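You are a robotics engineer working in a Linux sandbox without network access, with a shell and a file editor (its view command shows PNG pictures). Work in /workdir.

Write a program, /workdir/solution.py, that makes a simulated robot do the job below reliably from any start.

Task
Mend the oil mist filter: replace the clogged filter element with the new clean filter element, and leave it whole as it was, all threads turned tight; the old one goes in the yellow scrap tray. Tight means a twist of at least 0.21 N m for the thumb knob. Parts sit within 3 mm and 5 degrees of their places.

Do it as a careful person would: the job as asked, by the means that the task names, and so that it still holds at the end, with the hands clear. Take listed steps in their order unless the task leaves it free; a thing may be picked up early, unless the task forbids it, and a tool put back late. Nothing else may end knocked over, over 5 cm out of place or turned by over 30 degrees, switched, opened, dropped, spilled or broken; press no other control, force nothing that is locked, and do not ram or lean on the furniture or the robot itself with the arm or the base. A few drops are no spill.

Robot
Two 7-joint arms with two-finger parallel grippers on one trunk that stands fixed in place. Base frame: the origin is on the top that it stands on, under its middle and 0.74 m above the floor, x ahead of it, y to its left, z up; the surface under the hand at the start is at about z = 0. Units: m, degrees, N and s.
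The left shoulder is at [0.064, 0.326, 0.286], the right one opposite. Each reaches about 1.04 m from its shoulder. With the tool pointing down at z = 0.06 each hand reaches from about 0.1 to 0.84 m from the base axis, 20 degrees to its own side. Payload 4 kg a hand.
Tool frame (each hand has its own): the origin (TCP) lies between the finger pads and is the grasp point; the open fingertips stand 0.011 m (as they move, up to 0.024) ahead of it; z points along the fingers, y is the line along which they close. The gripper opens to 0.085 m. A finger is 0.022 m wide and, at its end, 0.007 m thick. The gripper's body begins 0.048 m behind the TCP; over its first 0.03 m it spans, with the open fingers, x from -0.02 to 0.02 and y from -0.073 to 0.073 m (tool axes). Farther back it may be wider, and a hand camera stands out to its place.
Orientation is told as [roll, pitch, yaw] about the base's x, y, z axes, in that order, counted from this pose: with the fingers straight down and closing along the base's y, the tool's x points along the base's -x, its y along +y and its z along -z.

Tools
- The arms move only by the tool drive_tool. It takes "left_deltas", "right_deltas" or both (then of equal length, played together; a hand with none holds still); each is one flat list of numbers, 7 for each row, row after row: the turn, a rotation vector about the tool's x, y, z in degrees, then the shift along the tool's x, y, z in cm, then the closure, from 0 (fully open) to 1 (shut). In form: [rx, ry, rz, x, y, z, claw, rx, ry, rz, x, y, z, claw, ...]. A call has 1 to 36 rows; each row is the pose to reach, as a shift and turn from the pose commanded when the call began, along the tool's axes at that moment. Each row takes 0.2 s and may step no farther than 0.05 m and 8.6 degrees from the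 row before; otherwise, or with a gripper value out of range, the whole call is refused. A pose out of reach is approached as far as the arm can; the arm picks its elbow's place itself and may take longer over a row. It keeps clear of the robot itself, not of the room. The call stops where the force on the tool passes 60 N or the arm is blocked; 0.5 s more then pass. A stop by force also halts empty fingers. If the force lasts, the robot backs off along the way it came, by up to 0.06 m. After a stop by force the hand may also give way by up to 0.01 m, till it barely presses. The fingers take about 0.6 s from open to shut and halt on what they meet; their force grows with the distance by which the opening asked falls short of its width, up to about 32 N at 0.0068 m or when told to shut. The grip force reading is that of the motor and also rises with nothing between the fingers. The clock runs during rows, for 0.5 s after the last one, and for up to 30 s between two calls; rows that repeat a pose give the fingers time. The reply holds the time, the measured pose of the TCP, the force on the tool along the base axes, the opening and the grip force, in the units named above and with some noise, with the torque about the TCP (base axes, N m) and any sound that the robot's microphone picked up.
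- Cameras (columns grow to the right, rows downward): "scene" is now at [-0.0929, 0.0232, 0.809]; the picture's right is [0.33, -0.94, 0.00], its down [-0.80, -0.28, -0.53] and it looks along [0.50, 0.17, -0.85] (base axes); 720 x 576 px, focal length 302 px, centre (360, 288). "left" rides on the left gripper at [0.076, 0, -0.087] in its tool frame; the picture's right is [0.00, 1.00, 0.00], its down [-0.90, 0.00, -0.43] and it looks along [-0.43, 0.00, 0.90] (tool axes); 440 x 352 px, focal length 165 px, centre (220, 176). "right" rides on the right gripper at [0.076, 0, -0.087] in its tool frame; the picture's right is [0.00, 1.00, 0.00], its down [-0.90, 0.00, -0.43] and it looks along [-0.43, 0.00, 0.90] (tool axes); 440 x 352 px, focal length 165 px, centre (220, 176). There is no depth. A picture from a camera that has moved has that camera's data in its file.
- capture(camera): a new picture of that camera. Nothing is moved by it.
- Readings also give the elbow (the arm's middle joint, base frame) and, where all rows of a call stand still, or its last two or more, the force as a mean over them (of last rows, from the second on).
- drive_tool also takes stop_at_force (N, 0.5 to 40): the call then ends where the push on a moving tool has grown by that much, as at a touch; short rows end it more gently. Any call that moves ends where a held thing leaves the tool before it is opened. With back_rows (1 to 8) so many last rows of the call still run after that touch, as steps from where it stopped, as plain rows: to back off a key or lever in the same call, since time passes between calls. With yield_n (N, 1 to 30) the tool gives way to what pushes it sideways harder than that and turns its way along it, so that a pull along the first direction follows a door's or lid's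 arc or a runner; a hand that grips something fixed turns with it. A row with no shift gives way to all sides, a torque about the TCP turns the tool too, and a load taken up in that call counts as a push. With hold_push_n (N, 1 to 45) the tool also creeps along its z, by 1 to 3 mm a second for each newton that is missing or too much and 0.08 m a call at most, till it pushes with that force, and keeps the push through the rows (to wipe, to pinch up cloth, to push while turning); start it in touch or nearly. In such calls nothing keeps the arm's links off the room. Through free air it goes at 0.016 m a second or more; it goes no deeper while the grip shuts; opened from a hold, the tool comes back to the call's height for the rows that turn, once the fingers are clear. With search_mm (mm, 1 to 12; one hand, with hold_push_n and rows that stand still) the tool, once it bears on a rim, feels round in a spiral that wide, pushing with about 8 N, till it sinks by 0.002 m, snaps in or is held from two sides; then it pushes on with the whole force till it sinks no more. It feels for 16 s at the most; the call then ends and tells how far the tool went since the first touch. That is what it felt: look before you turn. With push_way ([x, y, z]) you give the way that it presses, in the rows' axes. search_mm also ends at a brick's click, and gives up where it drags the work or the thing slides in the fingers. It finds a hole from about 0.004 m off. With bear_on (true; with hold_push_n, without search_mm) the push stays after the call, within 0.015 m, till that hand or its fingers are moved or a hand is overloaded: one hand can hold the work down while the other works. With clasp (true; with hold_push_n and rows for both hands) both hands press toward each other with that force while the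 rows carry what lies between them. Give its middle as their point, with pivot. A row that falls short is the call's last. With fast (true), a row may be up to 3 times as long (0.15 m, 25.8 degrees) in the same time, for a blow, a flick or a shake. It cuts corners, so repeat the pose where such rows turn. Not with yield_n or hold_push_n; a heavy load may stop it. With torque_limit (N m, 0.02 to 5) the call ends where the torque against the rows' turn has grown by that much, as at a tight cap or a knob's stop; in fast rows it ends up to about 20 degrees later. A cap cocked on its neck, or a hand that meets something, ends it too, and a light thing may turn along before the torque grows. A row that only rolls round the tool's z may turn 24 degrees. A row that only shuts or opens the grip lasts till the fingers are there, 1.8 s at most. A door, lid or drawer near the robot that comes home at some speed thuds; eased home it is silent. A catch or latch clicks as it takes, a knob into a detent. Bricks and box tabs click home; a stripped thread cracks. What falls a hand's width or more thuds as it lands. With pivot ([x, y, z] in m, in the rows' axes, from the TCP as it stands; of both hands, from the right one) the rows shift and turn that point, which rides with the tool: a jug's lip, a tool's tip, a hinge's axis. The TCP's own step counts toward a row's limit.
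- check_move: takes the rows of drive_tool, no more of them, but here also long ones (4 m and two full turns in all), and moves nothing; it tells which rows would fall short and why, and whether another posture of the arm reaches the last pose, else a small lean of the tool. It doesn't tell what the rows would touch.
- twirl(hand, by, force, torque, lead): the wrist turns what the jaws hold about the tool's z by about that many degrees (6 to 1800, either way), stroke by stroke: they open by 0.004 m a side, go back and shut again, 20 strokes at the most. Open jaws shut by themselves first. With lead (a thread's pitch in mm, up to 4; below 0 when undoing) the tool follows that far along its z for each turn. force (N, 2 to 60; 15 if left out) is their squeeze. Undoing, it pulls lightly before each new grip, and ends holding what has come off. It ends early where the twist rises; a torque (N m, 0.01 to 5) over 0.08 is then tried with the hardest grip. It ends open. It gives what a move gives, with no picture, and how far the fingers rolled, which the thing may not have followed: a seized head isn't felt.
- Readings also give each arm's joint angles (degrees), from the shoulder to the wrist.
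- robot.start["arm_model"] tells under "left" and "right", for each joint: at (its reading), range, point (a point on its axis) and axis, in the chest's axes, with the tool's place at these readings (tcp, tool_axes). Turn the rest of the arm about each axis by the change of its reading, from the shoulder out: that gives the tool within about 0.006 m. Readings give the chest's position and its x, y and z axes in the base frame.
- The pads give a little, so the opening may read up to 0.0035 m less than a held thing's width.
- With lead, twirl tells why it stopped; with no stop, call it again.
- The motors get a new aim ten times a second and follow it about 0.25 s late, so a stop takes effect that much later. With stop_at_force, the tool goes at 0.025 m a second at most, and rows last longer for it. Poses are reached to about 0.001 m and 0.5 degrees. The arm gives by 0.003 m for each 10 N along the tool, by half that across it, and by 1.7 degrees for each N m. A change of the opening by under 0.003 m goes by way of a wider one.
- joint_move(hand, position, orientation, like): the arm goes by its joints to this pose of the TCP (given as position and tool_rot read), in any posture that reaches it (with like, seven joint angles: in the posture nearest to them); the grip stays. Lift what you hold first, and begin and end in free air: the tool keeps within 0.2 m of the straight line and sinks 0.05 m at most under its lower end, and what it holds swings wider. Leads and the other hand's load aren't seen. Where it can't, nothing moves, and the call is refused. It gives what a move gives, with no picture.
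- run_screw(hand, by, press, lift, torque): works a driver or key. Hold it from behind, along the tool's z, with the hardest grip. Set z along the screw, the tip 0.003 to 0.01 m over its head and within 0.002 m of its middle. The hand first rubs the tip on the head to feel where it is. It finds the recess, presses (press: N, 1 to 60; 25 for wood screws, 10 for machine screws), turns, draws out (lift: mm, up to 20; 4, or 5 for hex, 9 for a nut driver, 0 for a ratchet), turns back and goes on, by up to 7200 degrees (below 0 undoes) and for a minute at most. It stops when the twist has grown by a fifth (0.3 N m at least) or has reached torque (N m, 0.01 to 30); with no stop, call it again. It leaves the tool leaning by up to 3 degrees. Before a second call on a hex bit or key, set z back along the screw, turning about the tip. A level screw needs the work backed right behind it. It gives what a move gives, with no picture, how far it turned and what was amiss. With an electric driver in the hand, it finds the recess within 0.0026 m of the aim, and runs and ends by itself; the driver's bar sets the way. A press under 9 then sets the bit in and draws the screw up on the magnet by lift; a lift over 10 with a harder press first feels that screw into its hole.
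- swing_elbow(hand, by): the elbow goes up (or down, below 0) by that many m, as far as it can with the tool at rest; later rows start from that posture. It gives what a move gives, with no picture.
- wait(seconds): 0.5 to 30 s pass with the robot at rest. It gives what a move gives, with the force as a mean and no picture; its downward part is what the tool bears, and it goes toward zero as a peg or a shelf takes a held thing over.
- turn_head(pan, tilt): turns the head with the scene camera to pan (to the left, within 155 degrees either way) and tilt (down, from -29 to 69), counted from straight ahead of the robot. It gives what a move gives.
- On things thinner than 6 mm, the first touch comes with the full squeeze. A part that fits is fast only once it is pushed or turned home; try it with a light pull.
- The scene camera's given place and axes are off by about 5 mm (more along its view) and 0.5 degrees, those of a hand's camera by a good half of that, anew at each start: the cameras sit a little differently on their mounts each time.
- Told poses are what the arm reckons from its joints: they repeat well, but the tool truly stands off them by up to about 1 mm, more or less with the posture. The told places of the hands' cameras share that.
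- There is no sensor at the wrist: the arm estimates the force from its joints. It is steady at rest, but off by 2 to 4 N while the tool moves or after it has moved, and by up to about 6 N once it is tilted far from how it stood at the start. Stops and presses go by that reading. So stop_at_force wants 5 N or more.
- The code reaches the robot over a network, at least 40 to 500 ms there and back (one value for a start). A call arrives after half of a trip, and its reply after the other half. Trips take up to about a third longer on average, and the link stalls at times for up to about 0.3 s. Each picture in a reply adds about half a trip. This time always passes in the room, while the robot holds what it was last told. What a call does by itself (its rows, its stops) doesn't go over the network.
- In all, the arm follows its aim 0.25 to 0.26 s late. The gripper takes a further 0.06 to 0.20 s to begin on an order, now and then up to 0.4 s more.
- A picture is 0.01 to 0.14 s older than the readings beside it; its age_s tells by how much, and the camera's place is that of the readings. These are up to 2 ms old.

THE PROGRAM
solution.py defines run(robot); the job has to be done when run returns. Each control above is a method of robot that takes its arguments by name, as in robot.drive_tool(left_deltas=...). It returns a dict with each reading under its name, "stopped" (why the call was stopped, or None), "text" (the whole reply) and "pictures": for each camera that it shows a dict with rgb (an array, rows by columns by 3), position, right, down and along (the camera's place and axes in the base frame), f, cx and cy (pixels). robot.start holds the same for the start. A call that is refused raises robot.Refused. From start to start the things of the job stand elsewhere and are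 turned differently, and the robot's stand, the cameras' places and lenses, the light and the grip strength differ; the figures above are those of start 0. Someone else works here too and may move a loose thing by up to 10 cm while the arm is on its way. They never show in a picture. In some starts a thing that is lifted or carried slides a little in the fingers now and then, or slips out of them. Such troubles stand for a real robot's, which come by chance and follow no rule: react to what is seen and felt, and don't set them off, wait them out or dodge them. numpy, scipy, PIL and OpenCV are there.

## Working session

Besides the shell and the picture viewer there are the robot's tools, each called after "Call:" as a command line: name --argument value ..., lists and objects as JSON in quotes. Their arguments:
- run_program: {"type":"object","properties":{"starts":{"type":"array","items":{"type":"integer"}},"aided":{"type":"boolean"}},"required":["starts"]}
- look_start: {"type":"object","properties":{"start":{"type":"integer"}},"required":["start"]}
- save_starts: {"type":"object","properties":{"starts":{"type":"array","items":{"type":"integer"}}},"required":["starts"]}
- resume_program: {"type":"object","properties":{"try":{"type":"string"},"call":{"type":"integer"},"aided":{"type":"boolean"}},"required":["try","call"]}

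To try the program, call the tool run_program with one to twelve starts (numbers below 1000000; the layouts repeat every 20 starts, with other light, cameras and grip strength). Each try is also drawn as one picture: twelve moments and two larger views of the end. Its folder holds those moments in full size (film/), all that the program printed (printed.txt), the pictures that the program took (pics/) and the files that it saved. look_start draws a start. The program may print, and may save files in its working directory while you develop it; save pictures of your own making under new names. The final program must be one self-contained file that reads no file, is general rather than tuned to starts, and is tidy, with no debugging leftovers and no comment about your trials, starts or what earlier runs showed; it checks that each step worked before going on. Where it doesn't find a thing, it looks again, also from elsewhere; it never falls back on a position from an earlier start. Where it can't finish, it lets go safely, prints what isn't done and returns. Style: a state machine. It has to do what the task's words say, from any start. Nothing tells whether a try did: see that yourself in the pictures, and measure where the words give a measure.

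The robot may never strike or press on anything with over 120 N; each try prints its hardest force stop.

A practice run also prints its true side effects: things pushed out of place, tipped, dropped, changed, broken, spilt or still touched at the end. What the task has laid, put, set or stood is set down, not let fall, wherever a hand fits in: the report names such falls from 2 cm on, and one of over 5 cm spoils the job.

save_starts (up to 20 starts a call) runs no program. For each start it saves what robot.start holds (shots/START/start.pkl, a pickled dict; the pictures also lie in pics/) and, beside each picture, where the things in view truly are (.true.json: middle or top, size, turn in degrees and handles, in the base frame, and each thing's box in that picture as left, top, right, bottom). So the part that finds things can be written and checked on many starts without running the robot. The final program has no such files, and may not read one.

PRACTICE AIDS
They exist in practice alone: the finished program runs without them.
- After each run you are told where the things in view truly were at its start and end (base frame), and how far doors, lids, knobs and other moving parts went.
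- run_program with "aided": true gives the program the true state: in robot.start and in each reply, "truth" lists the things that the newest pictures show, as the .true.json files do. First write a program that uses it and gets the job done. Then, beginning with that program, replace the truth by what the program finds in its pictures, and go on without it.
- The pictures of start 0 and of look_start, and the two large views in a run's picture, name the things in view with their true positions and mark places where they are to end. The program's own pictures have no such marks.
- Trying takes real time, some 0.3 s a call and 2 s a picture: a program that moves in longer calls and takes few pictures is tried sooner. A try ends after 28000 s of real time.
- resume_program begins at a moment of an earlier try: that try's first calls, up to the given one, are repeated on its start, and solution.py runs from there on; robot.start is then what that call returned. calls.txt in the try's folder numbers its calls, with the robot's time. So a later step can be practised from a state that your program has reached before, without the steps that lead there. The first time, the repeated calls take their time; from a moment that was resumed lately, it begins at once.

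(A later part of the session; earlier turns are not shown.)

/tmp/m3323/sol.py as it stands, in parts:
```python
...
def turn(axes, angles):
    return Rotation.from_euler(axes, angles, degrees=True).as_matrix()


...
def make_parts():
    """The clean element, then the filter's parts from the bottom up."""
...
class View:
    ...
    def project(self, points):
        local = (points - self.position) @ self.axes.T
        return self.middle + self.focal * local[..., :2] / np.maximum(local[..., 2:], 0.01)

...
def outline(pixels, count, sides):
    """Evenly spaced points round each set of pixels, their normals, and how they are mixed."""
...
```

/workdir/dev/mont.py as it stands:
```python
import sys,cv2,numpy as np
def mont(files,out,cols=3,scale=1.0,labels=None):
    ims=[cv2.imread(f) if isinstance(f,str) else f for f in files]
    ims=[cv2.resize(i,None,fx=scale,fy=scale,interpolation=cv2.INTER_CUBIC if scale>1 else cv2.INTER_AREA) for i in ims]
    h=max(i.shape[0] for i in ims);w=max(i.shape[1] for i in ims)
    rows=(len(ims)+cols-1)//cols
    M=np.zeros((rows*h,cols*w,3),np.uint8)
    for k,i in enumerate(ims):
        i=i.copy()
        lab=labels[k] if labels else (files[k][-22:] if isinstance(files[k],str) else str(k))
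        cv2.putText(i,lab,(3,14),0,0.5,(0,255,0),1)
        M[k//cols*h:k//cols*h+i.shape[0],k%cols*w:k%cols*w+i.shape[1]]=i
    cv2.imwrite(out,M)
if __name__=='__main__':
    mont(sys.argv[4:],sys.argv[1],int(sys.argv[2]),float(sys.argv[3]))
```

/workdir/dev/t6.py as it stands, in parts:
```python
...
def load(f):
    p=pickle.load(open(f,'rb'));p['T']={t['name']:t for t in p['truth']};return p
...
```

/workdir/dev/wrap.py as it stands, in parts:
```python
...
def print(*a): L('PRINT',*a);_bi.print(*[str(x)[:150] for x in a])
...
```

```bash
cd /workdir; cat > dev/lg.sh <<'EOF'
#!/bin/bash
# usage: lg.sh rundir from to
awk -v a=$2 -v b=$3 '{ if ($1 ~ /^[0-9]+$/) n=$1; if (n>=a && n<=b) print }' /workdir/runs/$1/log.txt | sed -E 's/\["(right|left) joints allow[^"]*"\]?//; s/; the commanded pose is now the measured one//; s/-?0\.0, /0, /g; s/  +/ /g; s/, /,/g; s/stop_at_force/saf/; s/ \((right|left) hand\)//' | cut -c1-${4:-230}
EOF
chmod +x dev/lg.sh; dev/lg.sh 010_start1 290 314; echo; dev/lg.sh 010_start3 318 374
```

```text
290 R drive ([-0.1,0.4,-0.28,0.05,0.02,11.96,0.0],4) -> t 625 [0.4113,0.2008,0.0697] [0.2,0.5,-123.3] F [-2.1,1.1,-0.7] Tz -0.23 w 0.0851 j3 -2 
291 capture right true [0.412,0.202,0.005] [0,0.009] tilt 0 yaw 169.0 stand [0.246,0.137] -144.0
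== GRASP seal disc ROD [0.411 0.2016 0.0045] [-0.0014 -0.0053 1. ] stand [0.2463 0.1375 0. ] hold None rt 936
292 R drive ([0.3,-0.2,0.12,0.01,-0.08,3.1,0.27],4) -> t 627 [0.4108,0.2014,0.0389] [-0.2,0.1,-123.3] F [0.6,0.9,0.7] Tz 0.12 w 0.0625 j3 -2 
293 R drive ([-0.1,0.2,0.12,0.01,0.02,1.52,0.27],4) saf=8 -> t 628 [0.4105,0.2019,0.0232] [-0.2,0,-123.3] F [-0.6,0,0.3] Tz 0.0 w 0.0625 j3 -2 
294 R drive ([0,0,0,0,0,0,1.0],1) -> t 630 [0.411,0.2019,0.0228] [0.1,0.3,-123.7] F [-0.1,1.1,-0.2] Tz -0.15 w 0.0403 j3 -2 
== LIFT seal disc ROD [0.411 0.2016 0.0045] [-0.0014 -0.0053 1. ] stand [0.2463 0.1375 0. ] hold [-0.0004 0. 0.0183] rt 941
295 R drive ([0,0,0,0.09,0.03,-16.4,1.0],9) -> t 633 [0.4107,0.2008,0.1876] [0.1,0.3,-123.7] F [-1.0,2.4,-1.2] Tz -0.06 w 0.0403 j3 -2 
== MOUNT seal disc ROD [0.411 0.2016 0.0045] [-0.0014 -0.0053 1. ] stand [0.2463 0.1375 0. ] hold [-0.0004 0. 0.0183] rt 945
296 R drive ([0.13,-0.29,-11.98,-14.39,-10.17,-0.01,1.0],6) -> t 635 [0.2469,0.1374,0.1866] [0.1,0.4,-111.6] F [1.1,-0.2,1.0] Tz -0.03 w 0.0403 j3 -6 
297 capture right true [0.247,0.138,0.176] [0.172,0.181] tilt 0 yaw -179.0 stand [0.246,0.137] -144.0
298 R drive ([0.1,-0.4,0.12,0.04,-0.06,2.11,1.0],3) -> t 636 [0.2467,0.1379,0.1652] [0,-0.3,-111.5] F [0.4,1.3,2.3] Tz -0.1 w 0.0403 j3 -6 
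299 R drive ([0,0.3,0.22,0.03,0,5.27,1.0],18) saf=5.0 -> t 638 [0.2468,0.1381,0.1597] [0,-0.2,-111.6] F [1.7,0.1,0.1] Tz -0.04 w 0.0403 j3 -6 stopped in row 4: the force on the tool changed by as much as was asked; the commanded p
300 R drive ([0,0,0,0,0,0,1.0],2) hold_push_n=8 search_mm=3 -> t 643 [0.2458,0.1377,0.1238] [-1.2,0.1,-111.6] F [1.8,-1.7,0.3] Tz -0.06 w 0.0403 j3 -6 stopped in row 2: it sank and bears again,or is held from two sides ,'the right
301 R drive ([-1.2,-0.1,0.12,0,0.02,1.13,1.0],4) saf=5.0 -> t 644 [0.2458,0.1377,0.1238] [-1.0,0.1,-111.6] F [-0.2,-0.3,-0.4] Tz -0.11 w 0.0403 j3 -6 stopped in row 3: the force on the tool changed by as much as was asked; the com
302 R drive ([0,0,0,0,0,0,1.0],2) hold_push_n=8 search_mm=3 -> t 662 [0.2458,0.1369,0.1236] [-1.5,0.1,-111.7] F [0.8,1.6,8.0] Tz -0.19 w 0.0403 j3 -7 ,'the right tool went since the first touch: [0.0001,-0.0008,-0.0004]']
303 R drive ([-1.5,-0.1,0.02,0,0.03,1.11,1.0],4) saf=5.0 -> t 663 [0.2453,0.1368,0.1241] [-0.7,-0.1,-112.3] F [0.7,-0.6,2.2] Tz -0.23 w 0.0403 j3 -6 stopped in row 3: the force on the tool changed by as much as was asked; the comm
304 R drive ([0,0,0,0,0,0,1.0],2) hold_push_n=8 search_mm=5 -> t 670 [0.245,0.1377,0.1237] [0,-0.7,-112.6] F [1.2,-0.3,-0.3] Tz -0.18 w 0.0403 j3 -6 stopped in row 2: it sank and bears again,or is held from two sides ,'the right t
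305 R drive ([-0.01,0.7,-0.88,0.01,0,1.12,1.0],4) saf=5.0 -> t 672 [0.2452,0.1378,0.1239] [0,-0.3,-112.4] F [-0.2,0.8,-0.9] Tz 0.01 w 0.0403 j3 -6 stopped in row 3: the force on the tool changed by as much as was asked; the comman
306 R drive ([0,0,0,0,0,0,1.0],2) hold_push_n=8 search_mm=5 -> t 678 [0.2457,0.1357,0.1241] [0.2,0.8,-112.7] F [-1.2,0.2,0.6] Tz -0.23 w 0.0403 j3 -6 stopped in row 2: it sank and bears again,or is held from two sides ,'the right 
307 R drive ([0.21,-0.8,-0.98,-0.02,0,1.16,1.0],4) saf=5.0 -> t 680 [0.2459,0.1359,0.1239] [0.3,0.6,-112.4] F [-1.2,-0.9,-0.9] Tz -0.01 w 0.0403 j3 -6 stopped in row 3: the force on the tool changed by as much as was asked; the co
308 R drive ([0.3,-0.6,-0.68,0.04,0.02,-4.16,1.0],2) saf=15 -> t 682 [0.2458,0.1357,0.1653] [-0.3,-0.2,-111.4] F [1.1,1.6,0.6] Tz -0.14 w 0.0403 j3 -7 
== SET_DOWN seal disc ROD [0.2468 0.1371 0.1683] [-0.0042 -0.0058 1. ] stand [0.2463 0.1375 0. ] hold [-0.0006 0. 0.011 ] rt 1035
== SET_DOWN seal disc ROD [0.2468 0.1371 0.1683] [-0.0042 -0.0058 1. ] stand [0.2463 0.1375 0. ] hold [-0.0006 0. 0.011 ] rt 1041
PRINT While letting go: there is no room for the seal disc
309 R drive ([0,0,0,0.05,0.07,14.13,1.0],36) saf=5.0 -> t 698 [0.246,0.1361,0.1238] [-0.3,-0.2,-111.4] F [0.3,-0.1,0.9] Tz -0.09 w 0.0403 j3 -7 stopped in row 13: the force on the tool changed by as much as was asked; the commande
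310 R drive ([0,0,0,0,0,0,0.27],1) -> t 699 [0.2459,0.1361,0.1238] [-0.3,-0.2,-111.4] F [0.1,-0.3,-0.2] Tz -0.12 w 0.0625 j3 -7 
311 R drive ([0,0,0,-0.02,-0.03,-5.0,0.27],4) -> t 700 [0.2458,0.1358,0.1745] [-0.3,-0.2,-111.4] F [0.5,0,-2.0] Tz -0.02 w 0.0625 j3 -8 
312 R drive ([0,0,0,0,0,0,0.0],1) -> t 702 [0.2459,0.1358,0.1742] [-0.3,-0.2,-111.4] F [0.9,-0.3,-1.6] Tz -0.15 w 0.0851 j3 -8 
== FINISH seal disc ROD [0.2457 0.1355 0.1128] [0.0061 0.0013 1. ] stand [0.2463 0.1375 0. ] hold None rt 1071
313 R drive ([0,0,0,-0.01,-0.01,-1.58,0.0],1) -> t 702 [0.2454,0.1362,0.1895] [-0.3,-0.2,-111.4] F [1.0,-0.8,-1.8] Tz -0.07 w 0.0851 j3 -8 
314 R drive ([-0.19,0.32,52.6,-30.76,25.14,-6.07,0.0],14) -> t 706 [0.3673,-0.2426,0.2509] [-0.3,0.1,-164.1] F [-1.4,-0.7,1.8] Tz -0.16 w 0.0851 j3 13 
PRINT Stopped,as there is no room for the seal disc. Not done: fit the seal disc on the filter; fit the filter housing on the filter; fit the charcoal disc on the filter; fit the vent hood on the filter; fit the thumb knob on the 
TRACE 314 survey calibrate search study agl turn_up recover study agl turn_up recover study agl turn_up set_down | approach unscrew lift set_down | S S S agl set_down recover study S S M agl mount set_down set_down finish

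318 R drive ([-0.32,0.69,-2.57,-15.73,-2.27,0.16,1.0],6) -> t 656 [0.2392,0.0787,0.1895] [0.1,0.2,-114.3] F [1.4,2.8,0.1] Tz 0.01 w 0.0296 j3 -16 
319 capture right true [0.239,0.078,0.174] [0.164,0.184] tilt 2 yaw -92.0 stand [0.239,0.078] -30.0
320 R drive ([0.1,-0.2,-0.57,0.14,0.05,1.3,1.0],2) -> t 658 [0.2403,0.0805,0.1764] [0.1,0.2,-113.4] F [0.9,0.9,2.8] Tz 0.06 w 0.0296 j3 -16 
321 R drive ([0.1,-0.2,0.33,0,0,1.19,1.0],4) saf=5.0 -> t 660 [0.2402,0.0805,0.1701] [-0.1,0,-113.6] F [1.1,1.2,3.0] Tz 0.04 w 0.0296 j3 -16 stopped in row 4: the force on the tool changed by as much as was asked; the commanded po
== TIGHTEN thumb knob ROD [0.2392 0.0786 0.1734] [-0.003 -0.0025 1. ] stand [0.2398 0.0788 0. ] hold [-0.0011 0. 0.017 ] rt 1008
322 R drive ([0,0,125.0,0,0,0.15,1.0],7) -> t 662 [0.2403,0.0805,0.1686] [0.4,-0.1,121.4] F [0.6,0.9,0.5] Tz 0.03 w 0.0296 j3 75 
323 R drive ([0,0,0,0,0,-0.5,1.0],2) -> t 664 [0.2402,0.0803,0.1734] [0.4,0,121.5] F [0.5,0.9,0.3] Tz 0.03 w 0.0296 j3 76 
== MOUNT thumb knob ROD [0.2392 0.0786 0.1734] [-0.003 -0.0025 1. ] stand [0.2398 0.0788 0. ] hold [-0.0011 0. 0.017 ] rt 1020
324 R drive ([0,0,0,0,0.01,-1.71,1.0],1) -> t 665 [0.2399,0.0805,0.1913] [0.4,0,121.5] F [1.3,1.9,-1.2] Tz -0.01 w 0.0296 j3 77 
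325 R drive ([0,0,0,4.47,6.45,-4.83,1.0],4) -> t 666 [0.2083,0.0086,0.2389] [0.3,0,121.5] F [1.5,2.6,0.3] Tz 0.01 w 0.0296 j3 88 
326 R joint position=[0.209,0.009,0.24] orientation=[0,0,-113.727] like=[66.273,12.654,0,105.227,0,62.119,0.0] -> t 672 [0.2088,0.0086,0.2399] [0,-0.1,-113.6] F [0.1,1.2,0.1] Tz 0.09 w 0.0296 j3 0 
327 R drive ([0,0.1,0.13,7.69,0.03,4.93,1.0],4) -> t 674 [0.2396,0.0783,0.1901] [-0.1,-0.2,-113.7] F [0.1,0.9,1.0] Tz 0.04 w 0.0296 j3 0 
328 capture right true [0.24,0.078,0.176] [0.166,0.185] tilt 1 yaw -91.0 stand [0.239,0.078] -30.0
329 R drive ([-0.1,0.2,0.03,0.25,0,1.36,1.0],2) -> t 676 [0.2411,0.0814,0.177] [0.3,0.3,-113.7] F [1.4,0.9,2.3] Tz -0.01 w 0.0296 j3 0 
330 R drive ([0.3,-0.3,0.03,-0.01,-0.01,1.25,1.0],5) saf=5.0 -> t 678 [0.2416,0.0812,0.17] [-0.1,-0.1,-113.7] F [1.5,1.7,2.6] Tz 0.04 w 0.0296 j3 0 stopped in row 5: the force on the tool changed by as much as was asked; the comma
== TIGHTEN thumb knob ROD [0.2391 0.0772 0.1731] [0.003 0.0025 1. ] stand [0.2398 0.0788 0. ] hold [-0.0019 0. 0.017 ] rt 1043
331 R drive ([0,0,125.0,0,0,0.15,1.0],7) -> t 680 [0.2409,0.081,0.1686] [-0.1,-0.1,121.1] F [0.2,2.0,1.9] Tz 0.07 w 0.0296 j3 74 
332 R drive ([0,0,0,0,0,-0.5,1.0],2) -> t 682 [0.2411,0.0812,0.1733] [0,-0.1,121.3] F [0.9,1.1,-0.8] Tz 0.09 w 0.0296 j3 74 
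== SET_DOWN thumb knob ROD [0.2391 0.0772 0.1731] [0.003 0.0025 1. ] stand [0.2398 0.0788 0. ] hold [-0.0019 0. 0.017 ] rt 1053
333 R drive ([0,0,0,0,0,-1.72,1.0],1) -> t 683 [0.2412,0.0809,0.1908] [-0.1,-0.1,121.3] F [0.3,0.1,-1.3] Tz -0.05 w 0.0296 j3 75 
334 R drive ([0,0,0,4.52,6.48,-4.94,1.0],4) -> t 685 [0.2089,0.0086,0.2397] [-0.1,0,121.3] F [0.5,2.3,0.4] Tz -0.17 w 0.0296 j3 88 
335 R joint position=[0.225,0.001,0.24] orientation=[0,0,-116.552] like=[63.448,12.654,0,105.227,0,62.119,0.0] -> t 690 [0.2258,0.0011,0.2401] [0.1,0,-116.6] F [0.4,1.1,-0.1] Tz 0.14 w 0.0296 j3 0 
336 R drive ([0.1,0,-0.05,23.53,-0.05,4.96,1.0],9) -> t 693 [0.3301,0.212,0.1901] [0,0,-116.7] F [0.4,-1.2,1.1] Tz -0.07 w 0.0296 j3 0 
337 capture right true [0.33,0.211,0.175] [0.165,0.185] tilt 1 yaw -94.0 stand [0.239,0.078] -30.0
338 R drive ([0,0,-0.15,0.01,0.08,13.86,1.0],7) -> t 696 [0.3311,0.2121,0.052] [0,0,-116.3] F [0.1,0,1.1] Tz 0.11 w 0.0296 j3 -1 
339 R drive ([0,0,0.25,-0.05,0,3.75,1.0],15) saf=5.0 -> t 699 [0.3309,0.2111,0.0245] [0,-0.1,-116.3] F [0.9,1.3,2.0] Tz 0.09 w 0.0296 j3 -1 stopped in row 13: the force on the tool changed by as much as was asked; the commanded po
340 R drive ([0,0,0,0,0,0,0.42],1) -> t 700 [0.3309,0.2111,0.0244] [0,-0.1,-116.3] F [0.8,1.5,2.2] Tz 0.08 w 0.0492 j3 -1 
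341 R drive ([0,0,0,-0.01,0,-5.0,0.42],4) -> t 702 [0.3308,0.2102,0.0746] [0,-0.1,-116.3] F [-0.6,1.5,-0.1] Tz -0.07 w 0.0492 j3 -1 
342 R drive ([0,0,0,0,0,0,0.0],1) -> t 703 [0.3305,0.2106,0.0747] [0,-0.1,-116.8] F [0,0.7,0.4] Tz -0.04 w 0.0853 j3 -1 
343 capture right true [0.331,0.211,0.01] [0,0.019] tilt 0 yaw -94.0 stand [0.239,0.078] -30.0
== APPROACH thumb knob ROD [0.3315 0.2108 0.0095] [0.0008 0.0016 1. ] stand [0.2398 0.0788 0. ] hold None rt 1086
344 R drive ([0,0,0,-0.02,0,-11.53,0.0],4) -> t 706 [0.3305,0.2105,0.1901] [0,0,-116.7] F [0.9,0.9,1.2] Tz -0.02 w 0.0853 j3 -1 
345 R drive ([0,-0.1,-0.05,0.07,0.08,0.01,0.0],1) -> t 707 [0.3316,0.2108,0.1897] [0,-0.1,-116.7] F [0.5,0.8,0.5] Tz 0.03 w 0.0853 j3 -1 
346 capture right true [0.331,0.211,0.01] [0,0.019] tilt 0 yaw -94.0 stand [0.239,0.078] -30.0
347 R drive ([0,0,-0.05,0.07,-0.04,11.95,0.0],4) -> t 709 [0.3311,0.212,0.0701] [-0.1,-0.2,-116.3] F [0.2,1.3,0.8] Tz -0.05 w 0.0853 j3 -2 
348 capture right true [0.331,0.211,0.01] [0,0.019] tilt 0 yaw -94.0 stand [0.239,0.078] -30.0
== GRASP thumb knob ROD [0.3313 0.2108 0.0095] [0.0008 0.0016 1. ] stand [0.2398 0.0788 0. ] hold None rt 1094
349 R drive ([-0.1,0.1,0.35,-0.09,0.07,1.99,0.42],2) -> t 711 [0.3314,0.2105,0.0503] [0,0,-116.8] F [1.5,1.3,0.8] Tz -0.11 w 0.0492 j3 -2 
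350 R drive ([0,-0.1,-0.15,0.03,-0.03,2.51,0.42],7) saf=8 -> t 714 [0.3315,0.2107,0.0253] [0,0,-116.8] F [0.5,0.8,2.2] Tz 0.06 w 0.0492 j3 -2 
351 R drive ([0,0,0,0,0,0,1.0],1) -> t 716 [0.3315,0.2108,0.0254] [0,0,-116.8] F [0.5,1.0,1.7] Tz 0.04 w 0.0296 j3 -2 
== LIFT thumb knob ROD [0.3313 0.2108 0.0095] [0.0008 0.0016 1. ] stand [0.2398 0.0788 0. ] hold [-0.0001 -0. 0.0159] rt 1101
352 R drive ([0,0,0,0,0,-16.4,1.0],9) -> t 718 [0.3315,0.2109,0.1887] [0,0,-116.7] F [0.8,1.7,0.6] Tz -0.01 w 0.0296 j3 -1 
== MOUNT thumb knob ROD [0.3313 0.2108 0.0095] [0.0008 0.0016 1. ] stand [0.2398 0.0788 0. ] hold [-0.0001 -0. 0.0159] rt 1105
353 R drive ([0,0,-2.97,-15.92,-2.25,-0.07,1.0],6) -> t 720 [0.2399,0.0784,0.1901] [0,0,-113.7] F [0.8,1.2,1.3] Tz -0.06 w 0.0296 j3 -3 
354 capture right true [0.24,0.078,0.174] [0.164,0.184] tilt 1 yaw -91.0 stand [0.239,0.078] -30.0
355 R drive ([0,0,0.03,0.1,-0.02,1.37,1.0],2) -> t 722 [0.2403,0.0801,0.176] [0,0,-113.7] F [1.4,1.1,2.3] Tz 0.05 w 0.0296 j3 -3 
356 R drive ([0,0,0.03,0,0,1.16,1.0],4) saf=5.0 -> t 724 [0.24,0.08,0.1703] [0,-0.1,-113.7] F [-0.7,1.1,1.9] Tz -0.06 w 0.0296 j3 -3 stopped in row 4: the force on the tool changed by as much as was asked; the commanded pose now l
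== TIGHTEN thumb knob ROD [0.2399 0.0783 0.1742] [-0. -0. 1.] stand [0.2398 0.0788 0. ] hold [-0.0006 0. 0.0169] rt 1116
357 R drive ([0,0,125.0,0,0,0.15,1.0],7) -> t 727 [0.2403,0.0803,0.1692] [0,0.3,121.4] F [0.3,1.5,0.5] Tz -0.16 w 0.0291 j3 73 
358 R drive ([0,0,0,0,0,-0.5,1.0],2) -> t 728 [0.2405,0.08,0.1739] [0,0.3,121.6] F [-0.6,1.1,-0.9] Tz -0.18 w 0.0291 j3 74 
== MOUNT thumb knob ROD [0.2399 0.0783 0.1742] [-0. -0. 1.] stand [0.2398 0.0788 0. ] hold [-0.0006 0. 0.0169] rt 1123
359 R drive ([0,0,0,0.01,0,-1.65,1.0],1) -> t 729 [0.2402,0.0798,0.1905] [0,0.3,121.6] F [0.6,0.6,-1.7] Tz -0.12 w 0.0291 j3 74 
360 R drive ([0,0,0,4.45,6.39,-4.93,1.0],4) -> t 730 [0.2085,0.0082,0.2393] [-0.1,0,121.1] F [2.0,2.3,-0.2] Tz -0.03 w 0.0291 j3 87 
361 R joint position=[0.209,0.009,0.24] orientation=[0,0,-113.727] like=[66.273,12.654,0,105.227,0,62.119,0.0] -> t 736 [0.209,0.0083,0.2396] [-0.2,-0.1,-113.7] F [0.9,0.7,-0.3] Tz -0.07 w 0.0291 j3 1 
362 R drive ([-0.2,0.1,0.03,7.71,0.01,4.91,1.0],4) -> t 738 [0.2402,0.0788,0.1904] [0.2,0,-113.7] F [0.7,-0.1,0.8] Tz 0.01 w 0.0291 j3 -2 
363 capture right true [0.24,0.078,0.184] [0.174,0.193] tilt 1 yaw -91.0 stand [0.239,0.078] -30.0
364 R drive ([0.2,0,0.03,0.26,-0.04,2.14,1.0],3) -> t 740 [0.2409,0.0815,0.1694] [0.2,0,-113.7] F [0.7,1.1,1.4] Tz -0.12 w 0.0291 j3 -2 
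365 R drive ([0.2,0,0.03,0,0,1.24,1.0],5) saf=5.0 -> t 742 [0.2411,0.0819,0.1619] [0.2,0,-113.8] F [0.3,0.7,2.6] Tz -0.07 w 0.0291 j3 -2 stopped in row 5: the force on the tool changed by as much as was asked; the commanded pose n
== TIGHTEN thumb knob ROD [0.24 0.0782 0.1735] [-0.0032 0.0014 1. ] stand [0.2398 0.0788 0. ] hold [-0.0027 0. 0.0095] rt 1145
366 R drive ([0,0,125.0,0,0,0.15,1.0],7) -> t 744 [0.2411,0.0822,0.1609] [0,-0.2,121.2] F [-0.4,0.6,2.6] Tz -0.07 w 0.0291 j3 72 
367 R drive ([0,0,0,0,0,-0.5,1.0],2) -> t 746 [0.2408,0.0819,0.1654] [-0.1,-0.2,121.3] F [0.9,1.7,-1.3] Tz -0.13 w 0.0291 j3 73 
== SET_DOWN thumb knob ROD [0.24 0.0782 0.1735] [-0.0032 0.0014 1. ] stand [0.2398 0.0788 0. ] hold [-0.0027 0. 0.0095] rt 1156
== SET_DOWN thumb knob ROD [0.24 0.0782 0.1735] [-0.0032 0.0014 1. ] stand [0.2398 0.0788 0. ] hold [-0.0027 0. 0.0095] rt 1161
PRINT While letting go: there is no room for the thumb knob
368 R drive ([0,0,0,0.05,0.02,14.14,1.0],36) saf=5.0 -> t 758 [0.2409,0.0819,0.1608] [-0.1,-0.2,121.3] F [1.8,0,1.2] Tz -0.05 w 0.0291 j3 72 stopped in row 3: the force on the tool changed by as much as was asked; the commanded po
369 R drive ([0,0,0,0,0,0,0.42],1) -> t 759 [0.2409,0.082,0.1608] [-0.1,-0.2,121.3] F [1.5,1.0,0.4] Tz -0.02 w 0.0492 j3 72 
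370 R drive ([0,0,0,-0.02,-0.01,-5.0,0.42],4) -> t 761 [0.2406,0.0817,0.211] [-0.1,-0.2,121.4] F [1.4,1.0,-1.0] Tz -0.08 w 0.0492 j3 75 
371 R drive ([0,0,0,0,0,0,0.0],1) -> t 762 [0.2407,0.0818,0.2105] [-0.1,-0.2,121.4] F [1.2,0.9,-0.4] Tz -0.05 w 0.0853 j3 75 
== FINISH thumb knob ROD [0.2395 0.0842 0.1513] [ 0.0003 -0.0039 1. ] stand [0.2398 0.0788 0. ] hold None rt 1189
372 R drive ([0,0,0,4.55,6.53,-5.98,0.0],4) -> t 764 [0.2086,0.008,0.2695] [-0.3,-0.3,121.4] F [0.6,2.3,0.2] Tz -0.05 w 0.0853 j3 89 
373 R joint position=[0.416,-0.228,0.27] orientation=[0,0,-164.0] like=[16.0,10.871,0,101.505,0,67.624,0.0] -> t 770 [0.4154,-0.228,0.2693] [0.1,0.2,-164.1] F [0.4,1.6,0.2] Tz 0.05 w 0.0853 j3 2 
374 R drive ([0.1,-0.2,-0.1,-4.97,0.03,1.91,0.0],2) -> t 771 [0.3677,-0.2426,0.2508] [0.1,-0.2,-164.1] F [2.0,1.8,1.8] Tz -0.03 w 0.0853 j3 2 
PRINT Stopped,as there is no room for the thumb knob. Not done: fit the thumb knob on the filter; put the clogged filter element in the scrap tray.
TRACE 374 survey calibrate search study S approach unscrew lift set_down | S S S S S M M M M agl recover study M agl mount tighten mount tighten set_down agl mount tighten mount tighten set_down set_down finish
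```

```bash
cd /workdir; dev/lg.sh 010_start14 1 26 330; echo; grep -n -B4 "refused" runs/010_start5/log.txt | cut -c1-200; python - <<'EOF'
import pickle
for r in('010_start14','010_start5'):
    f=open(f'runs/{r}/rec.pkl','rb');pickle.load(f);last=None;n=0
    while n<2:
        name,k,rep=pickle.load(f)
        if isinstance(rep,str): print(name,k,rep,last[k['hand']+'_joint angles'],last[k['hand']+'_position']);n+=1
        elif name!='capture': last=rep
EOF
```

```text
1 R drive ([0,0,0,13.29,-15.65,2.89,0.0],6) -> t 2 [0.2412,-0.1171,0.26] [0.2,-0.2,0.0] F [-0.1,-0.2,1.4] Tz -0.09 w 0.0851 j3 -2 
2 R joint position=[0.368,-0.242,0.25] orientation=[0,0,-164.0] like=[16.0,5.624,0,111.886,0,62.49,0.0] -> t 9 [0.3681,-0.242,0.2503] [-0.2,0.1,-164.1] F [0,-1.7,1.9] Tz 0.11 w 0.0851 j3 5 
3 L drive ([0,0,0,9.53,-3.75,2.92,0.0],3) -> t 11 [0.3201,0.4322,0.2596] [0.1,-0.3,0.0] F [-0.6,1.2,-0.5] Tz -0.01 w 0.0851 j3 48 
4 L joint position=[0.225,0.604,0.25] orientation=[0,0,-121.0] like=[-59.0,5.624,0,111.886,0,62.49,-0.0] -> t 20 [0.2252,0.6044,0.2501] [-0.2,0.1,-120.7] F [-0.3,-0.1,0.5] Tz 0.2 w 0.0851 j3 2 
5 R turn_ pan=10 tilt=64 -> t 21 [0.368,-0.2419,0.2503] [-0.2,0.1,-164.1] F [0.1,-0.4,0.8] Tz 0.05 w 0.0851 j3 5 
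6 capture scene true [0.243,0.559,0.043] [0.015,0.071] tilt 0 yaw 55.0 stand [0.221,0.312] -153.0
== CALIBRATE clean filter element TABLE None [0. 0. 1.] stand [0.2359 0.3017 0. ] hold None rt 25
7 R drive ([-0.13,-0.19,-58.53,2.18,-55.88,5.23,0.0],19) -> t 28 [0.2352,0.3013,0.1988] [-0.2,-0.1,-105.5] F [0.2,0,-0.1] Tz -0.1 w 0.0851 j3 -20 
8 capture right true [0.243,0.559,0.043] [0.015,0.071] tilt 0 yaw 55.0 stand [0.221,0.312] -153.0
9 R drive ([-0.2,0.1,-1.48,0.37,-1.72,1.69,0.0],1) -> t 29 [0.2198,0.3093,0.1819] [0.3,0,-104.0] F [0.3,-1.0,3.0] Tz 0.09 w 0.0851 j3 -20 
10 R drive ([0,0,0,0,0,0,0.0],2) -> t 31 [0.2193,0.3092,0.1814] [0.3,-0.1,-103.9] F [-0.5,-0.1,1.4] Tz 0.05 w 0.0851 j3 -20 
11 capture right true [0.243,0.559,0.043] [0.015,0.071] tilt 0 yaw 55.0 stand [0.221,0.312] -153.0
12 R drive ([0,0,-45.0,0,0,0,0.0],3) -> t 33 [0.2197,0.3092,0.1806] [-0.1,-0.1,-58.9] F [0,0.5,-0.6] Tz -0.1 w 0.0851 j3 -51 
13 capture right true [0.243,0.559,0.043] [0.015,0.071] tilt 0 yaw 55.0 stand [0.221,0.312] -153.0
14 R drive ([0,0,170,0,0,0,0.0],9) -> t 37 [0.2185,0.3095,0.1804] [-0.1,0.2,130.9] F [1.9,-0.3,0.5] Tz 0.0 w 0.0851 j3 52 
15 capture right true [0.243,0.559,0.043] [0.015,0.071] tilt 0 yaw 55.0 stand [0.221,0.312] -153.0
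== SEARCH clean filter element TABLE None [0. 0. 1.] stand [0.2212 0.3116 0. ] hold None rt 43
16 R drive ([0,0,0,0,0,-0.96,0.0],1) -> t 38 [0.2189,0.3095,0.1902] [-0.1,0.2,131.1] F [-0.1,2.8,0.7] Tz -0.09 w 0.0851 j3 52 
17 R drive ([0,0,0,16.58,23.68,-7.96,0.0],10) -> t 41 [0.1491,0.029,0.2704] [-0.3,0,131.1] F [0.2,-0.5,-0.1] Tz -0.07 w 0.0851 j3 71 
18 R joint position=[0.416,-0.228,0.27] orientation=[0,0,-164.0] like=[16.0,10.871,0,101.505,0,67.624,0.0] -> t 47 [0.4159,-0.228,0.2704] [-0.2,-0.1,-164.2] F [0.1,0.8,0.8] Tz -0.12 w 0.0851 j3 1 
19 R drive ([-0.2,0.1,-0.2,-5.03,0.02,2.05,0.0],2) -> t 48 [0.3673,-0.242,0.2494] [-0.1,0.2,-163.7] F [1.4,-1.0,1.6] Tz 0.04 w 0.0851 j3 1 
20 R turn_ pan=10 tilt=64 -> t 50 [0.3674,-0.242,0.2494] [-0.1,0.1,-163.7] F [1.0,-0.7,0.6] Tz 0.1 w 0.0851 j3 1 
21 capture scene true [0.243,0.559,0.043] [0.015,0.071] tilt 0 yaw 55.0 stand [0.221,0.312] -153.0
== STUDY clean filter element TABLE [-0.1924 -0.2647 0.021 ] [ 0.9967 0. -0.0815] stand [0.2212 0.3116 0. ] hold None rt 58
22 L drive ([0,0,0,4.97,0.04,1.03,0.0],2) -> t 52 [0.2506,0.6466,0.2395] [-0.2,-0.1,-120.7] F [-1.4,0.2,2.1] Tz 0.28 w 0.0851 j3 3 
PRINT In study: joint_move was refused: it found no way there; nothing moved
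== RECOVER clean filter element TABLE [-0.1924 -0.2647 0.021 ] [ 0.9967 0. -0.0815] stand [0.2212 0.3116 0. ] hold None rt 60
24 L wait seconds=1.5 -> t 55 [0.2505,0.6463,0.2398] [-0.2,0.1,-120.7] F [-1.5,0.1,1.6] Tz 0.23 w 0.0851 j3 3 
25 L drive ([0,0,0,0,0,0,0.29],1) -> t 56 [0.2505,0.6463,0.2397] [-0.2,0.1,-121.2] F [-1.9,0,1.8] Tz 0.19 w 0.0605 j3 3 
== STUDY clean filter element TABLE [-0.1924 -0.2647 0.021 ] [ 0.9967 0. -0.0815] stand [0.2212 0.3116 0. ] hold None rt 62
26 L drive ([0,0,0,0.07,0,-0.03,0.0],1) -> t 57 [0.2513,0.6474,0.2394] [-0.2,0.1,-121.2] F [-1.4,-0.2,1.6] Tz 0.19 w 0.0851 j3 3 
PRINT In study: joint_move was refused: it found no way there; nothing moved
== RECOVER clean filter element TABLE [-0.1924 -0.2647 0.021 ] [ 0.9967 0. -0.0815] stand [0.2212 0.3116 0. ] hold None rt 64

82-== LIFT thumb knob TABLE [0.2188 0.0677 0.1527] [0. 0. 1.] stand [0.2188 0.0677 0.    ] hold [-0.      0.      0.0155] rt 355
83-74    R drive ([0.0, 0.0, 0.0, 0.01, 0.01, -1.57, 1.0], 1) stop_at_force=15 -> t 166 [0.2194, 0.068, 0.1892] [0.4, 0.5, 13.3] F [-0.5, -2.7, 0.9] Tz -0.14 w 0.0315 j3 -84  ["right joints allow a tu
84-== SET_DOWN thumb knob TABLE [0.2188 0.0677 0.1527] [0. 0. 1.] stand [0.2188 0.0677 0.    ] hold [-0.      0.      0.0155] rt 357
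85-75    R drive ([0.0, 0.0, 0.0, 3.42, -4.77, -5.08, 1.0], 3) -> t 167 [0.1978, 0.0124, 0.2405] [0.2, 0.3, 13.3] F [0.9, -0.1, -0.1] Tz -0.15 w 0.0315 j3 -94  ["right joints allow a turn about the to
86:PRINT In set_down: joint_move was refused: it found no way there; nothing moved
--
89-== LIFT thumb knob TABLE [0.2188 0.0677 0.1527] [0. 0. 1.] stand [0.2188 0.0677 0.    ] hold [-0.      0.      0.0155] rt 362
90-78    R drive ([0.0, 0.0, 0.0, 0.0, 0.0, 0.0, 1.0], 1) stop_at_force=15 -> t 171 [0.1978, 0.0129, 0.2401] [0.2, 0.3, 13.3] F [0.3, 0.2, -0.4] Tz -0.08 w 0.0315 j3 -94  ["right joints allow a turn a
91-== SET_DOWN thumb knob TABLE [0.2188 0.0677 0.1527] [0. 0. 1.] stand [0.2188 0.0677 0.    ] hold [-0.      0.      0.0155] rt 363
92-79    R drive ([0.0, 0.0, 0.0, -0.02, 0.04, 0.01, 1.0], 1) -> t 172 [0.1977, 0.0139, 0.2399] [0.2, 0.3, 13.3] F [0.2, 0.0, -1.5] Tz -0.09 w 0.0315 j3 -94  ["right joints allow a turn about the tool
93:PRINT In set_down: joint_move was refused: it found no way there; nothing moved
joint_move {'hand': 'left', 'position': [-0.12602797455891074, 0.010108161597672138, 0.24], 'orientation': [-0.0, -0.0, 67.00897384999584], 'like': [120.16606973299965, 12.654309501762054, -0.0, 105.22676418931633, 0.0, 62.11892630892161, -7.175043582995491]} it found no way there; nothing moved [-56.6, 12.6, 2.9, 105.4, -0.5, 62.1, 0.4] [0.2506, 0.6466, 0.2395]
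joint_move {'hand': 'left', 'position': [-0.12602797455891074, 0.010108161597672138, 0.24], 'orientation': [-0.0, -0.0, 67.00897384999584], 'like': [120.16606973299965, 12.654309501762054, -0.0, 105.22676418931633, 0.0, 62.11892630892161, -7.175043582995491]} it found no way there; nothing moved [-56.7, 12.6, 2.8, 105.4, -0.5, 62.0, 0.8] [0.2513, 0.6474, 0.2394]
joint_move {'hand': 'right', 'position': [0.16171256908012768, 0.02570218987346362, 0.24], 'orientation': [-0.0, -0.0, -105.92377638275903], 'like': [74.07622361724098, 12.634532281393453, 0.0, 105.19124197252633, -3.5964028448275725e-15, 62.174225746080246, 5.204669833736591e-15]} it found no way there; nothing moved [15.5, 45.9, -93.7, 103.7, 46.0, 82.8, 75.4] [0.1978, 0.0124, 0.2405]
joint_move {'hand': 'right', 'position': [0.16171256908012768, 0.02570218987346362, 0.24], 'orientation': [-0.0, -0.0, -105.92377638275903], 'like': [74.07622361724098, 12.634532281393453, 0.0, 105.19124197252633, -3.5964028448275725e-15, 62.174225746080246, 5.204669833736591e-15]} it found no way there; nothing moved [15.8, 46.0, -93.5, 103.5, 46.1, 82.9, 75.4] [0.1977, 0.0139, 0.2399]
```

```bash
cd /workdir; cat > dev/rec.py <<'EOF'
import sys,pickle,glob,os
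sys.path.insert(0,'/workdir/dev')
from mock import *
from mont import mont
np.set_printoptions(precision=1,suppress=True,linewidth=220)
def records(d):
    f=open(d+'/rec.pkl','rb');st=pickle.load(f);out=[]
    while True:
        try: out.append(pickle.load(f))
        except EOFError: return st,out
def tr(r):
    t=r.get('truth') or [];return {x['name']:x for x in (t.get('things',t) if isinstance(t,dict) else t)}
def states(d):
    """call number -> state line"""
    cur=None;S={}
    for l in open(d+'/log.txt'):
        if l.startswith('=='): cur=l
        elif l.split() and l.split()[0].isdigit(): S[int(l.split()[0])]=cur
    return S
def captures(d):
    st,R=records(d);S=states(d);rd=dict(st)
    for n,(name,k,r) in enumerate(R,1):
        if isinstance(r,str): continue
        rd.update(r)
        if name=='capture': yield n,k['camera'],S[n],dict(rd),tr(r)
NAMES=[p.name for p in make_parts()]
def partof(line): return next(n for n in NAMES if n in line)
def tool(rd,side): return np.array(rd[side+'_position']),turn('xyz',rd[side+'_tool_rot'])@np.diag([-1.,1,-1])
def overlay(v,clouds,S=5,half=48,at=None):
    c=np.round(v.project(clouds[0]).mean(0) if at is None else at).astype(int)-half
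    M=np.array([[S,0,(0.5-c[0])*S-.5],[0,S,(0.5-c[1])*S-.5]],float)
    im=cv2.warpAffine((v.rgb[:,:,::-1]*(0.6+0.4*v.seen[...,None])).astype(np.uint8),M,(int(2*half*S),int(2*half*S)),flags=cv2.INTER_CUBIC)
    for k,P in enumerate(clouds):
        for a in outline(v.project(P)[None],50,64)[0][0]: cv2.circle(im,tuple(np.round(M[:,:2]@a+M[:,2]).astype(int).tolist()),1,[(0,255,0),(0,0,255),(255,0,255)][k%3],-1)
    return im
EOF
cat > dev/t8.py <<'EOF'
from rec import *
for d in sorted(glob.glob(sys.argv[1])):
    out=[]
    for n,cam,s,rd,T in captures(d):
        if cam!='scene' and rd[cam+'_gripper_force']>10 and partof(s) in T:
            x=T[partof(s)];p,R=tool(rd,cam);o=(np.array(x['centre'])-p)@R
            h=np.array(s.split('hold [')[1].split(']')[0].split(),float)
            e=(o-h)*1e3
            out.append(f"{partof(s)[:4]}({e[0]:.0f},{e[2]:.0f},t{x['tilt']})"+('!!' if np.abs(e).max()>2 or x['tilt']>2 else ''))
    print(d[5:],rd['right_gripper_force'],' '.join(out))
EOF
python dev/t8.py 'runs/010*'; for d in runs/010*; do echo $d; grep -h -B2 twirl $d/log.txt | sed -E 's/\["(right|left) joints allow[^"]*"\]?//; s/-?0\.0, /0,/g' | cut -c1-420; done | head -60
```

```text
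010_start0 0.1 clea(1,0,t0) thum(1,-1,t0) vent(0,-2,t1)!! vent(-0,-3,t10)!! char(1,-0,t1) filt(-0,-1,t1) seal(-0,-1,t0) clog(1,13,t0)!! clea(1,-0,t1) seal(1,0,t0) filt(1,-0,t1) char(0,-0,t1) vent(1,0,t0) thum(1,1,t1)
010_start1 37.1 clea(-2,3,t1)!! thum(0,2,t0) vent(-1,0,t1) char(-0,0,t0) filt(1,4,t0)!! seal(-0,0,t1) seal(0,4,t15)!! clog(1,14,t1)!! clea(1,0,t0) seal(1,-8,t0)!!
010_start14 0.2 
010_start15 0.0 thum(1,1,t0) vent(-1,0,t0) char(-0,-0,t0) filt(-0,0,t0) seal(1,-0,t0) clog(0,-0,t0) clea(1,-0,t0) seal(1,0,t1) filt(1,0,t1) char(1,0,t0) vent(1,-0,t0) thum(1,-0,t2)
010_start17 0.0 clea(2,-2,t0)!! thum(-0,1,t0) vent(-1,0,t0) char(-0,0,t0) filt(-1,-0,t1) seal(-1,-1,t0) clog(-2,-0,t1) clea(-1,-1,t0) seal(-0,-1,t0) filt(-0,0,t0) char(-0,0,t1) vent(-0,-0,t0) thum(-0,-1,t1)
010_start19 0.1 clea(-7,1,t0)!! clea(-3,-0,t0)!! thum(-1,0,t0) vent(-1,-0,t0) char(-1,0,t0) filt(-0,1,t0) seal(-1,0,t0) clog(-1,-0,t0) clea(-0,0,t1) seal(-0,-1,t0) filt(-1,0,t0) char(-0,1,t0) vent(0,0,t1) thum(1,-1,t0)
010_start2 0.1 clea(1,1,t0) thum(-0,-0,t0) vent(2,-1,t1) char(1,0,t0) filt(1,0,t0) seal(1,-0,t0) clog(1,5,t0)!! clea(1,-1,t0) seal(1,0,t0) filt(2,1,t0) char(2,-0,t0)!! vent(1,2,t1)!! thum(2,-0,t0)!!
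010_start3 38.1 clea(-2,3,t1)!! thum(-0,1,t0) vent(-1,1,t1) char(1,-1,t0) filt(0,0,t1) seal(-1,-1,t0) clog(-1,0,t0) clea(-1,0,t0) seal(-0,0,t0) filt(-2,-0,t0) char(0,-0,t1) vent(-1,1,t0) thum(-1,-1,t2) thum(1,-3,t1)!! thum(1,-2,t1) thum(-0,0,t1) thum(-0,-10,t1)!!
010_start4 0.1 clea(-3,5,t1)!! thum(-1,-0,t0) vent(1,-0,t0) char(-0,-0,t1) filt(1,0,t1) seal(-0,1,t1) clog(0,0,t1) clea(1,-0,t0) seal(1,-0,t0) filt(1,-0,t1) char(1,0,t0) vent(2,-5,t2)!! thum(1,-1,t2)
010_start5 0.1 thum(1,-1,t0) vent(0,0,t1) char(1,-0,t0) filt(-0,0,t0) seal(1,-0,t0) clog(0,-0,t0) clea(1,0,t0) seal(0,0,t0) filt(0,1,t0) char(1,1,t1) vent(0,-0,t1) thum(-0,-0,t1)
010_start6 0.0 clea(-0,4,t0)!! thum(-1,-0,t0) vent(0,-0,t0) char(-1,-1,t0) filt(-2,-0,t0) seal(-1,0,t0) clog(-1,0,t0) clea(0,-1,t0) seal(1,-2,t0) filt(0,1,t1) char(-0,0,t0) vent(0,0,t1) thum(-1,0,t1)
010_start9 0.2 thum(1,1,t2) vent(-0,-1,t1) char(-0,0,t1) filt(-0,-0,t0) seal(-0,-1,t0) clog(-0,0,t1) clea(1,0,t0) seal(0,0,t0) filt(-1,2,t1)!! filt(1,0,t0) char(1,-1,t0) vent(1,1,t0) thum(0,-1,t1)
runs/010_start0
387    R drive ([0,0,-125.0, 0,0,0,0.49], 7) -> t 694 [0.2577, 0.0865, 0.1634] [0.3, 0.3, -115.3] F [0.3, -0.8, -0.7] Tz 0.13 w 0.0435 j3 -22  
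388    R swing by=0.3 -> t 696 [0.2571, 0.0864, 0.1626] [0.3, 0.2, -115.3] F [1.6, 0.7, -0.4] Tz 0.11 w 0.0435 j3 -9  ['right hand out of reach, approached as far as the arm can: row 1']
389    R twirl by=720 force=20 torque=0.35 lead=1.0 -> t 726 [0.2578, 0.0862, 0.1614] [0.1, 0.3, 160.2] F [0.3, 0.7, 3.1] Tz -0.08 w 0.0476 j3 10 the twist at the wrist rose to the torque asked for ['fingers rolled: 316.0', 'strokes: 4']
runs/010_start1
runs/010_start14
runs/010_start15
318    R drive ([0,0,-125.0, 0,0,0,0.49], 7) -> t 549 [0.3336, 0.0579, 0.1637] [0.2, 0.1, -124.8] F [-0.6, 1.5, 0.2] Tz -0.09 w 0.0431 j3 -22  
319    R swing by=0.3 -> t 550 [0.3333, 0.0586, 0.1637] [0.1, 0.1, -125.1] F [0.7, 1.3, 0.4] Tz 0.0 w 0.0431 j3 -9  ['right hand out of reach, approached as far as the arm can: row 1']
320    R twirl by=720 force=20 torque=0.35 lead=1.0 -> t 593 [0.3332, 0.0588, 0.1621] [0,-0.1, 166.9] F [1.2, 2.1, 1.6] Tz 0.02 w 0.0471 j3 18 the twist at the wrist rose to the torque asked for ['fingers rolled: 403.0', 'strokes: 5']
runs/010_start17
351    R drive ([0,0,-125.0, 0,0,0,0.49], 7) -> t 671 [0.2266, 0.1711, 0.163] [-0.2, 0.1, -108.3] F [-0.6, 0.6, 0.1] Tz 0.15 w 0.0429 j3 -31  
352    R swing by=0.3 -> t 672 [0.2267, 0.171, 0.1631] [-0.3, 0,-108.7] F [0,0.4, -0.6] Tz 0.01 w 0.0429 j3 -7  ['right hand out of reach, approached as far as the arm can: row 1']
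353    R twirl by=720 force=20 torque=0.35 lead=1.0 -> t 704 [0.2263, 0.1699, 0.1618] [0,-0.4, 162.7] F [-0.1, 0.8, -0.2] Tz 0.11 w 0.0456 j3 11 the twist at the wrist rose to the torque asked for ['fingers rolled: 306.0', 'strokes: 4']
runs/010_start19
375    R drive ([0,0,-125.0, 0,0,0,0.49], 7) -> t 769 [0.2481, 0.083, 0.162] [0.1, 0.3, -113.9] F [-1.5, -1.8, 1.2] Tz -0.06 w 0.0436 j3 -23  
376    R swing by=0.3 -> t 771 [0.2473, 0.0832, 0.1619] [0,0.3, -114.1] F [-1.1, -1.4, 1.5] Tz -0.09 w 0.0436 j3 -9  ['right hand out of reach, approached as far as the arm can: row 1']
377    R twirl by=720 force=20 torque=0.35 lead=1.0 -> t 803 [0.2466, 0.0805, 0.1618] [-0.1, -0.2, 134.3] F [-1.7, -0.1, 0.7] Tz 0.03 w 0.0475 j3 16 the twist at the wrist rose to the torque asked for ['fingers rolled: 329.0', 'strokes: 4']
runs/010_start2
375    R drive ([0,0,-125.0, 0,0,0,0.49], 7) -> t 642 [0.1942, 0.1151, 0.1638] [0.1, -0.1, -106.9] F [0.8, 0.9, -0.8] Tz -0.06 w 0.0432 j3 -32  
376    R swing by=0.3 -> t 643 [0.1931, 0.115, 0.1631] [0.1, -0.1, -106.8] F [0.1, 0.7, 0.1] Tz -0.11 w 0.0432 j3 -26  ['right hand out of reach, approached as far as the arm can: row 1']
377    R twirl by=720 force=20 torque=0.35 lead=1.0 -> t 673 [0.1937, 0.1154, 0.1625] [0.3, -0.1, 176.6] F [0.4, 0.2, 0.2] Tz 0.06 w 0.0452 j3 -4 the twist at the wrist rose to the torque asked for ['fingers rolled: 305.0', 'strokes: 4']
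runs/010_start3
runs/010_start4
322    R drive ([0,0,-125.0, 0,0,0,0.49], 7) -> t 563 [0.3067, 0.1163, 0.1665] [0.2, -0.3, -87.2] F [-0.4, -2.1, -0.6] Tz 0.28 w 0.0437 j3 -49  
323    R swing by=0.3 -> t 565 [0.3067, 0.1164, 0.1666] [0.1, -0.3, -87.4] F [0.3, -1.9, -1.1] Tz 0.35 w 0.0437 j3 -14  ['right hand out of reach, approached as far as the arm can: row 1']
324    R twirl by=720 force=20 torque=0.35 lead=1.0 -> t 615 [0.3062, 0.1166, 0.1643] [0.2, -0.1, 92.5] F [-0.1, -1.5, -1.3] Tz 0.36 w 0.0456 j3 24  ['fingers rolled: 720.0', 'strokes: 5']
325    R twirl by=720 force=20 torque=0.35 lead=1.0 -> t 673 [0.3063, 0.1161, 0.162] [0.2, -0.4, 92.7] F [0.7, -1.3, -1.3] Tz 0.17 w 0.0445 j3 24  ['fingers rolled: 720.0', 'strokes: 5']
326    R twirl by=720 force=20 torque=0.35 lead=1.0 -> t 707 [0.3063, 0.1165, 0.1617] [-0.2, -0.7, 164.2] F [-0.6, -2.0, -1.1] Tz 0.31 w 0.0445 j3 6 the twist at the wrist rose to the torque asked for ['fingers rolled: 153.0', 'strokes: 4']
runs/010_start5
331    R drive ([0,0,-125.0, 0,0,0,0.49], 7) -> t 625 [0.219, 0.0679, 0.1632] [0,-0.2, -111.8] F [-1.6, -0.4, -0.6] Tz -0.03 w 0.0431 j3 -24  
332    R swing by=0.3 -> t 626 [0.2187, 0.0677, 0.1631] [-0.1, -0.2, -112.0] F [-0.7, -1.6, 0.4] Tz 0.01 w 0.0431 j3 -11  ['right hand out of reach, approached as far as the arm can: row 1']
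333    R twirl by=720 force=20 torque=0.35 lead=1.0 -> t 657 [0.2191, 0.0673, 0.1618] [0.1, 0.1, 153.1] F [-0.2, -0.1, -1.6] Tz -0.04 w 0.0456 j3 8 the twist at the wrist rose to the torque asked for ['fingers rolled: 313.0', 'strokes: 4']
runs/010_start6
338    R drive ([0,0,-125.0, 0,0,0,0.49], 7) -> t 638 [0.3433, 0.2509, 0.1621] [-0.2, -0.1, -115.6] F [-0.1, 0.4, 1.8] Tz -0.07 w 0.0432 j3 -43  
339    R swing by=0.3 -> t 640 [0.343, 0.2511, 0.1624] [-0.2, 0,-115.8] F [0.7, -0.7, 0.2] Tz -0.1 w 0.0432 j3 -18  ['right hand out of reach, approached as far as the arm can: row 1']
340    R twirl by=720 force=20 torque=0.35 lead=1.0 -> t 673 [0.3424, 0.251, 0.1616] [-0.1, -0.8, 127.0] F [1.2, 0.1, 0.4] Tz -0.14 w 0.0477 j3 8 the twist at the wrist rose to the torque asked for ['fingers rolled: 325.0', 'strokes: 4']
runs/010_start9
429    R drive ([0,0,-125.0, 0,0,0,0.49], 7) -> t 819 [0.2065, 0.0333, 0.1634] [-0.2, -0.2, -111.7] F [0.4, 0.5, -0.7] Tz -0.01 w 0.0432 j3 -17  
430    R swing by=0.3 -> t 820 [0.2063, 0.0334, 0.1635] [-0.3, -0.2, -111.8] F [0.5, 0.8, -0.3] Tz -0.05 w 0.0432 j3 -17  ['right hand out of reach, approached as far as the arm can: row 1']
431    R twirl by=720 force=20 torque=0.35 lead=1.0 -> t 853 [0.2068, 0.034, 0.1636] [0,-0.5, 124.6] F [-0.2, 1.7, -0.1] Tz 0.01 w 0.0476 j3 19 the twist at the wrist rose to the torque asked for ['fingers rolled: 329.0', 'strokes: 4']
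```

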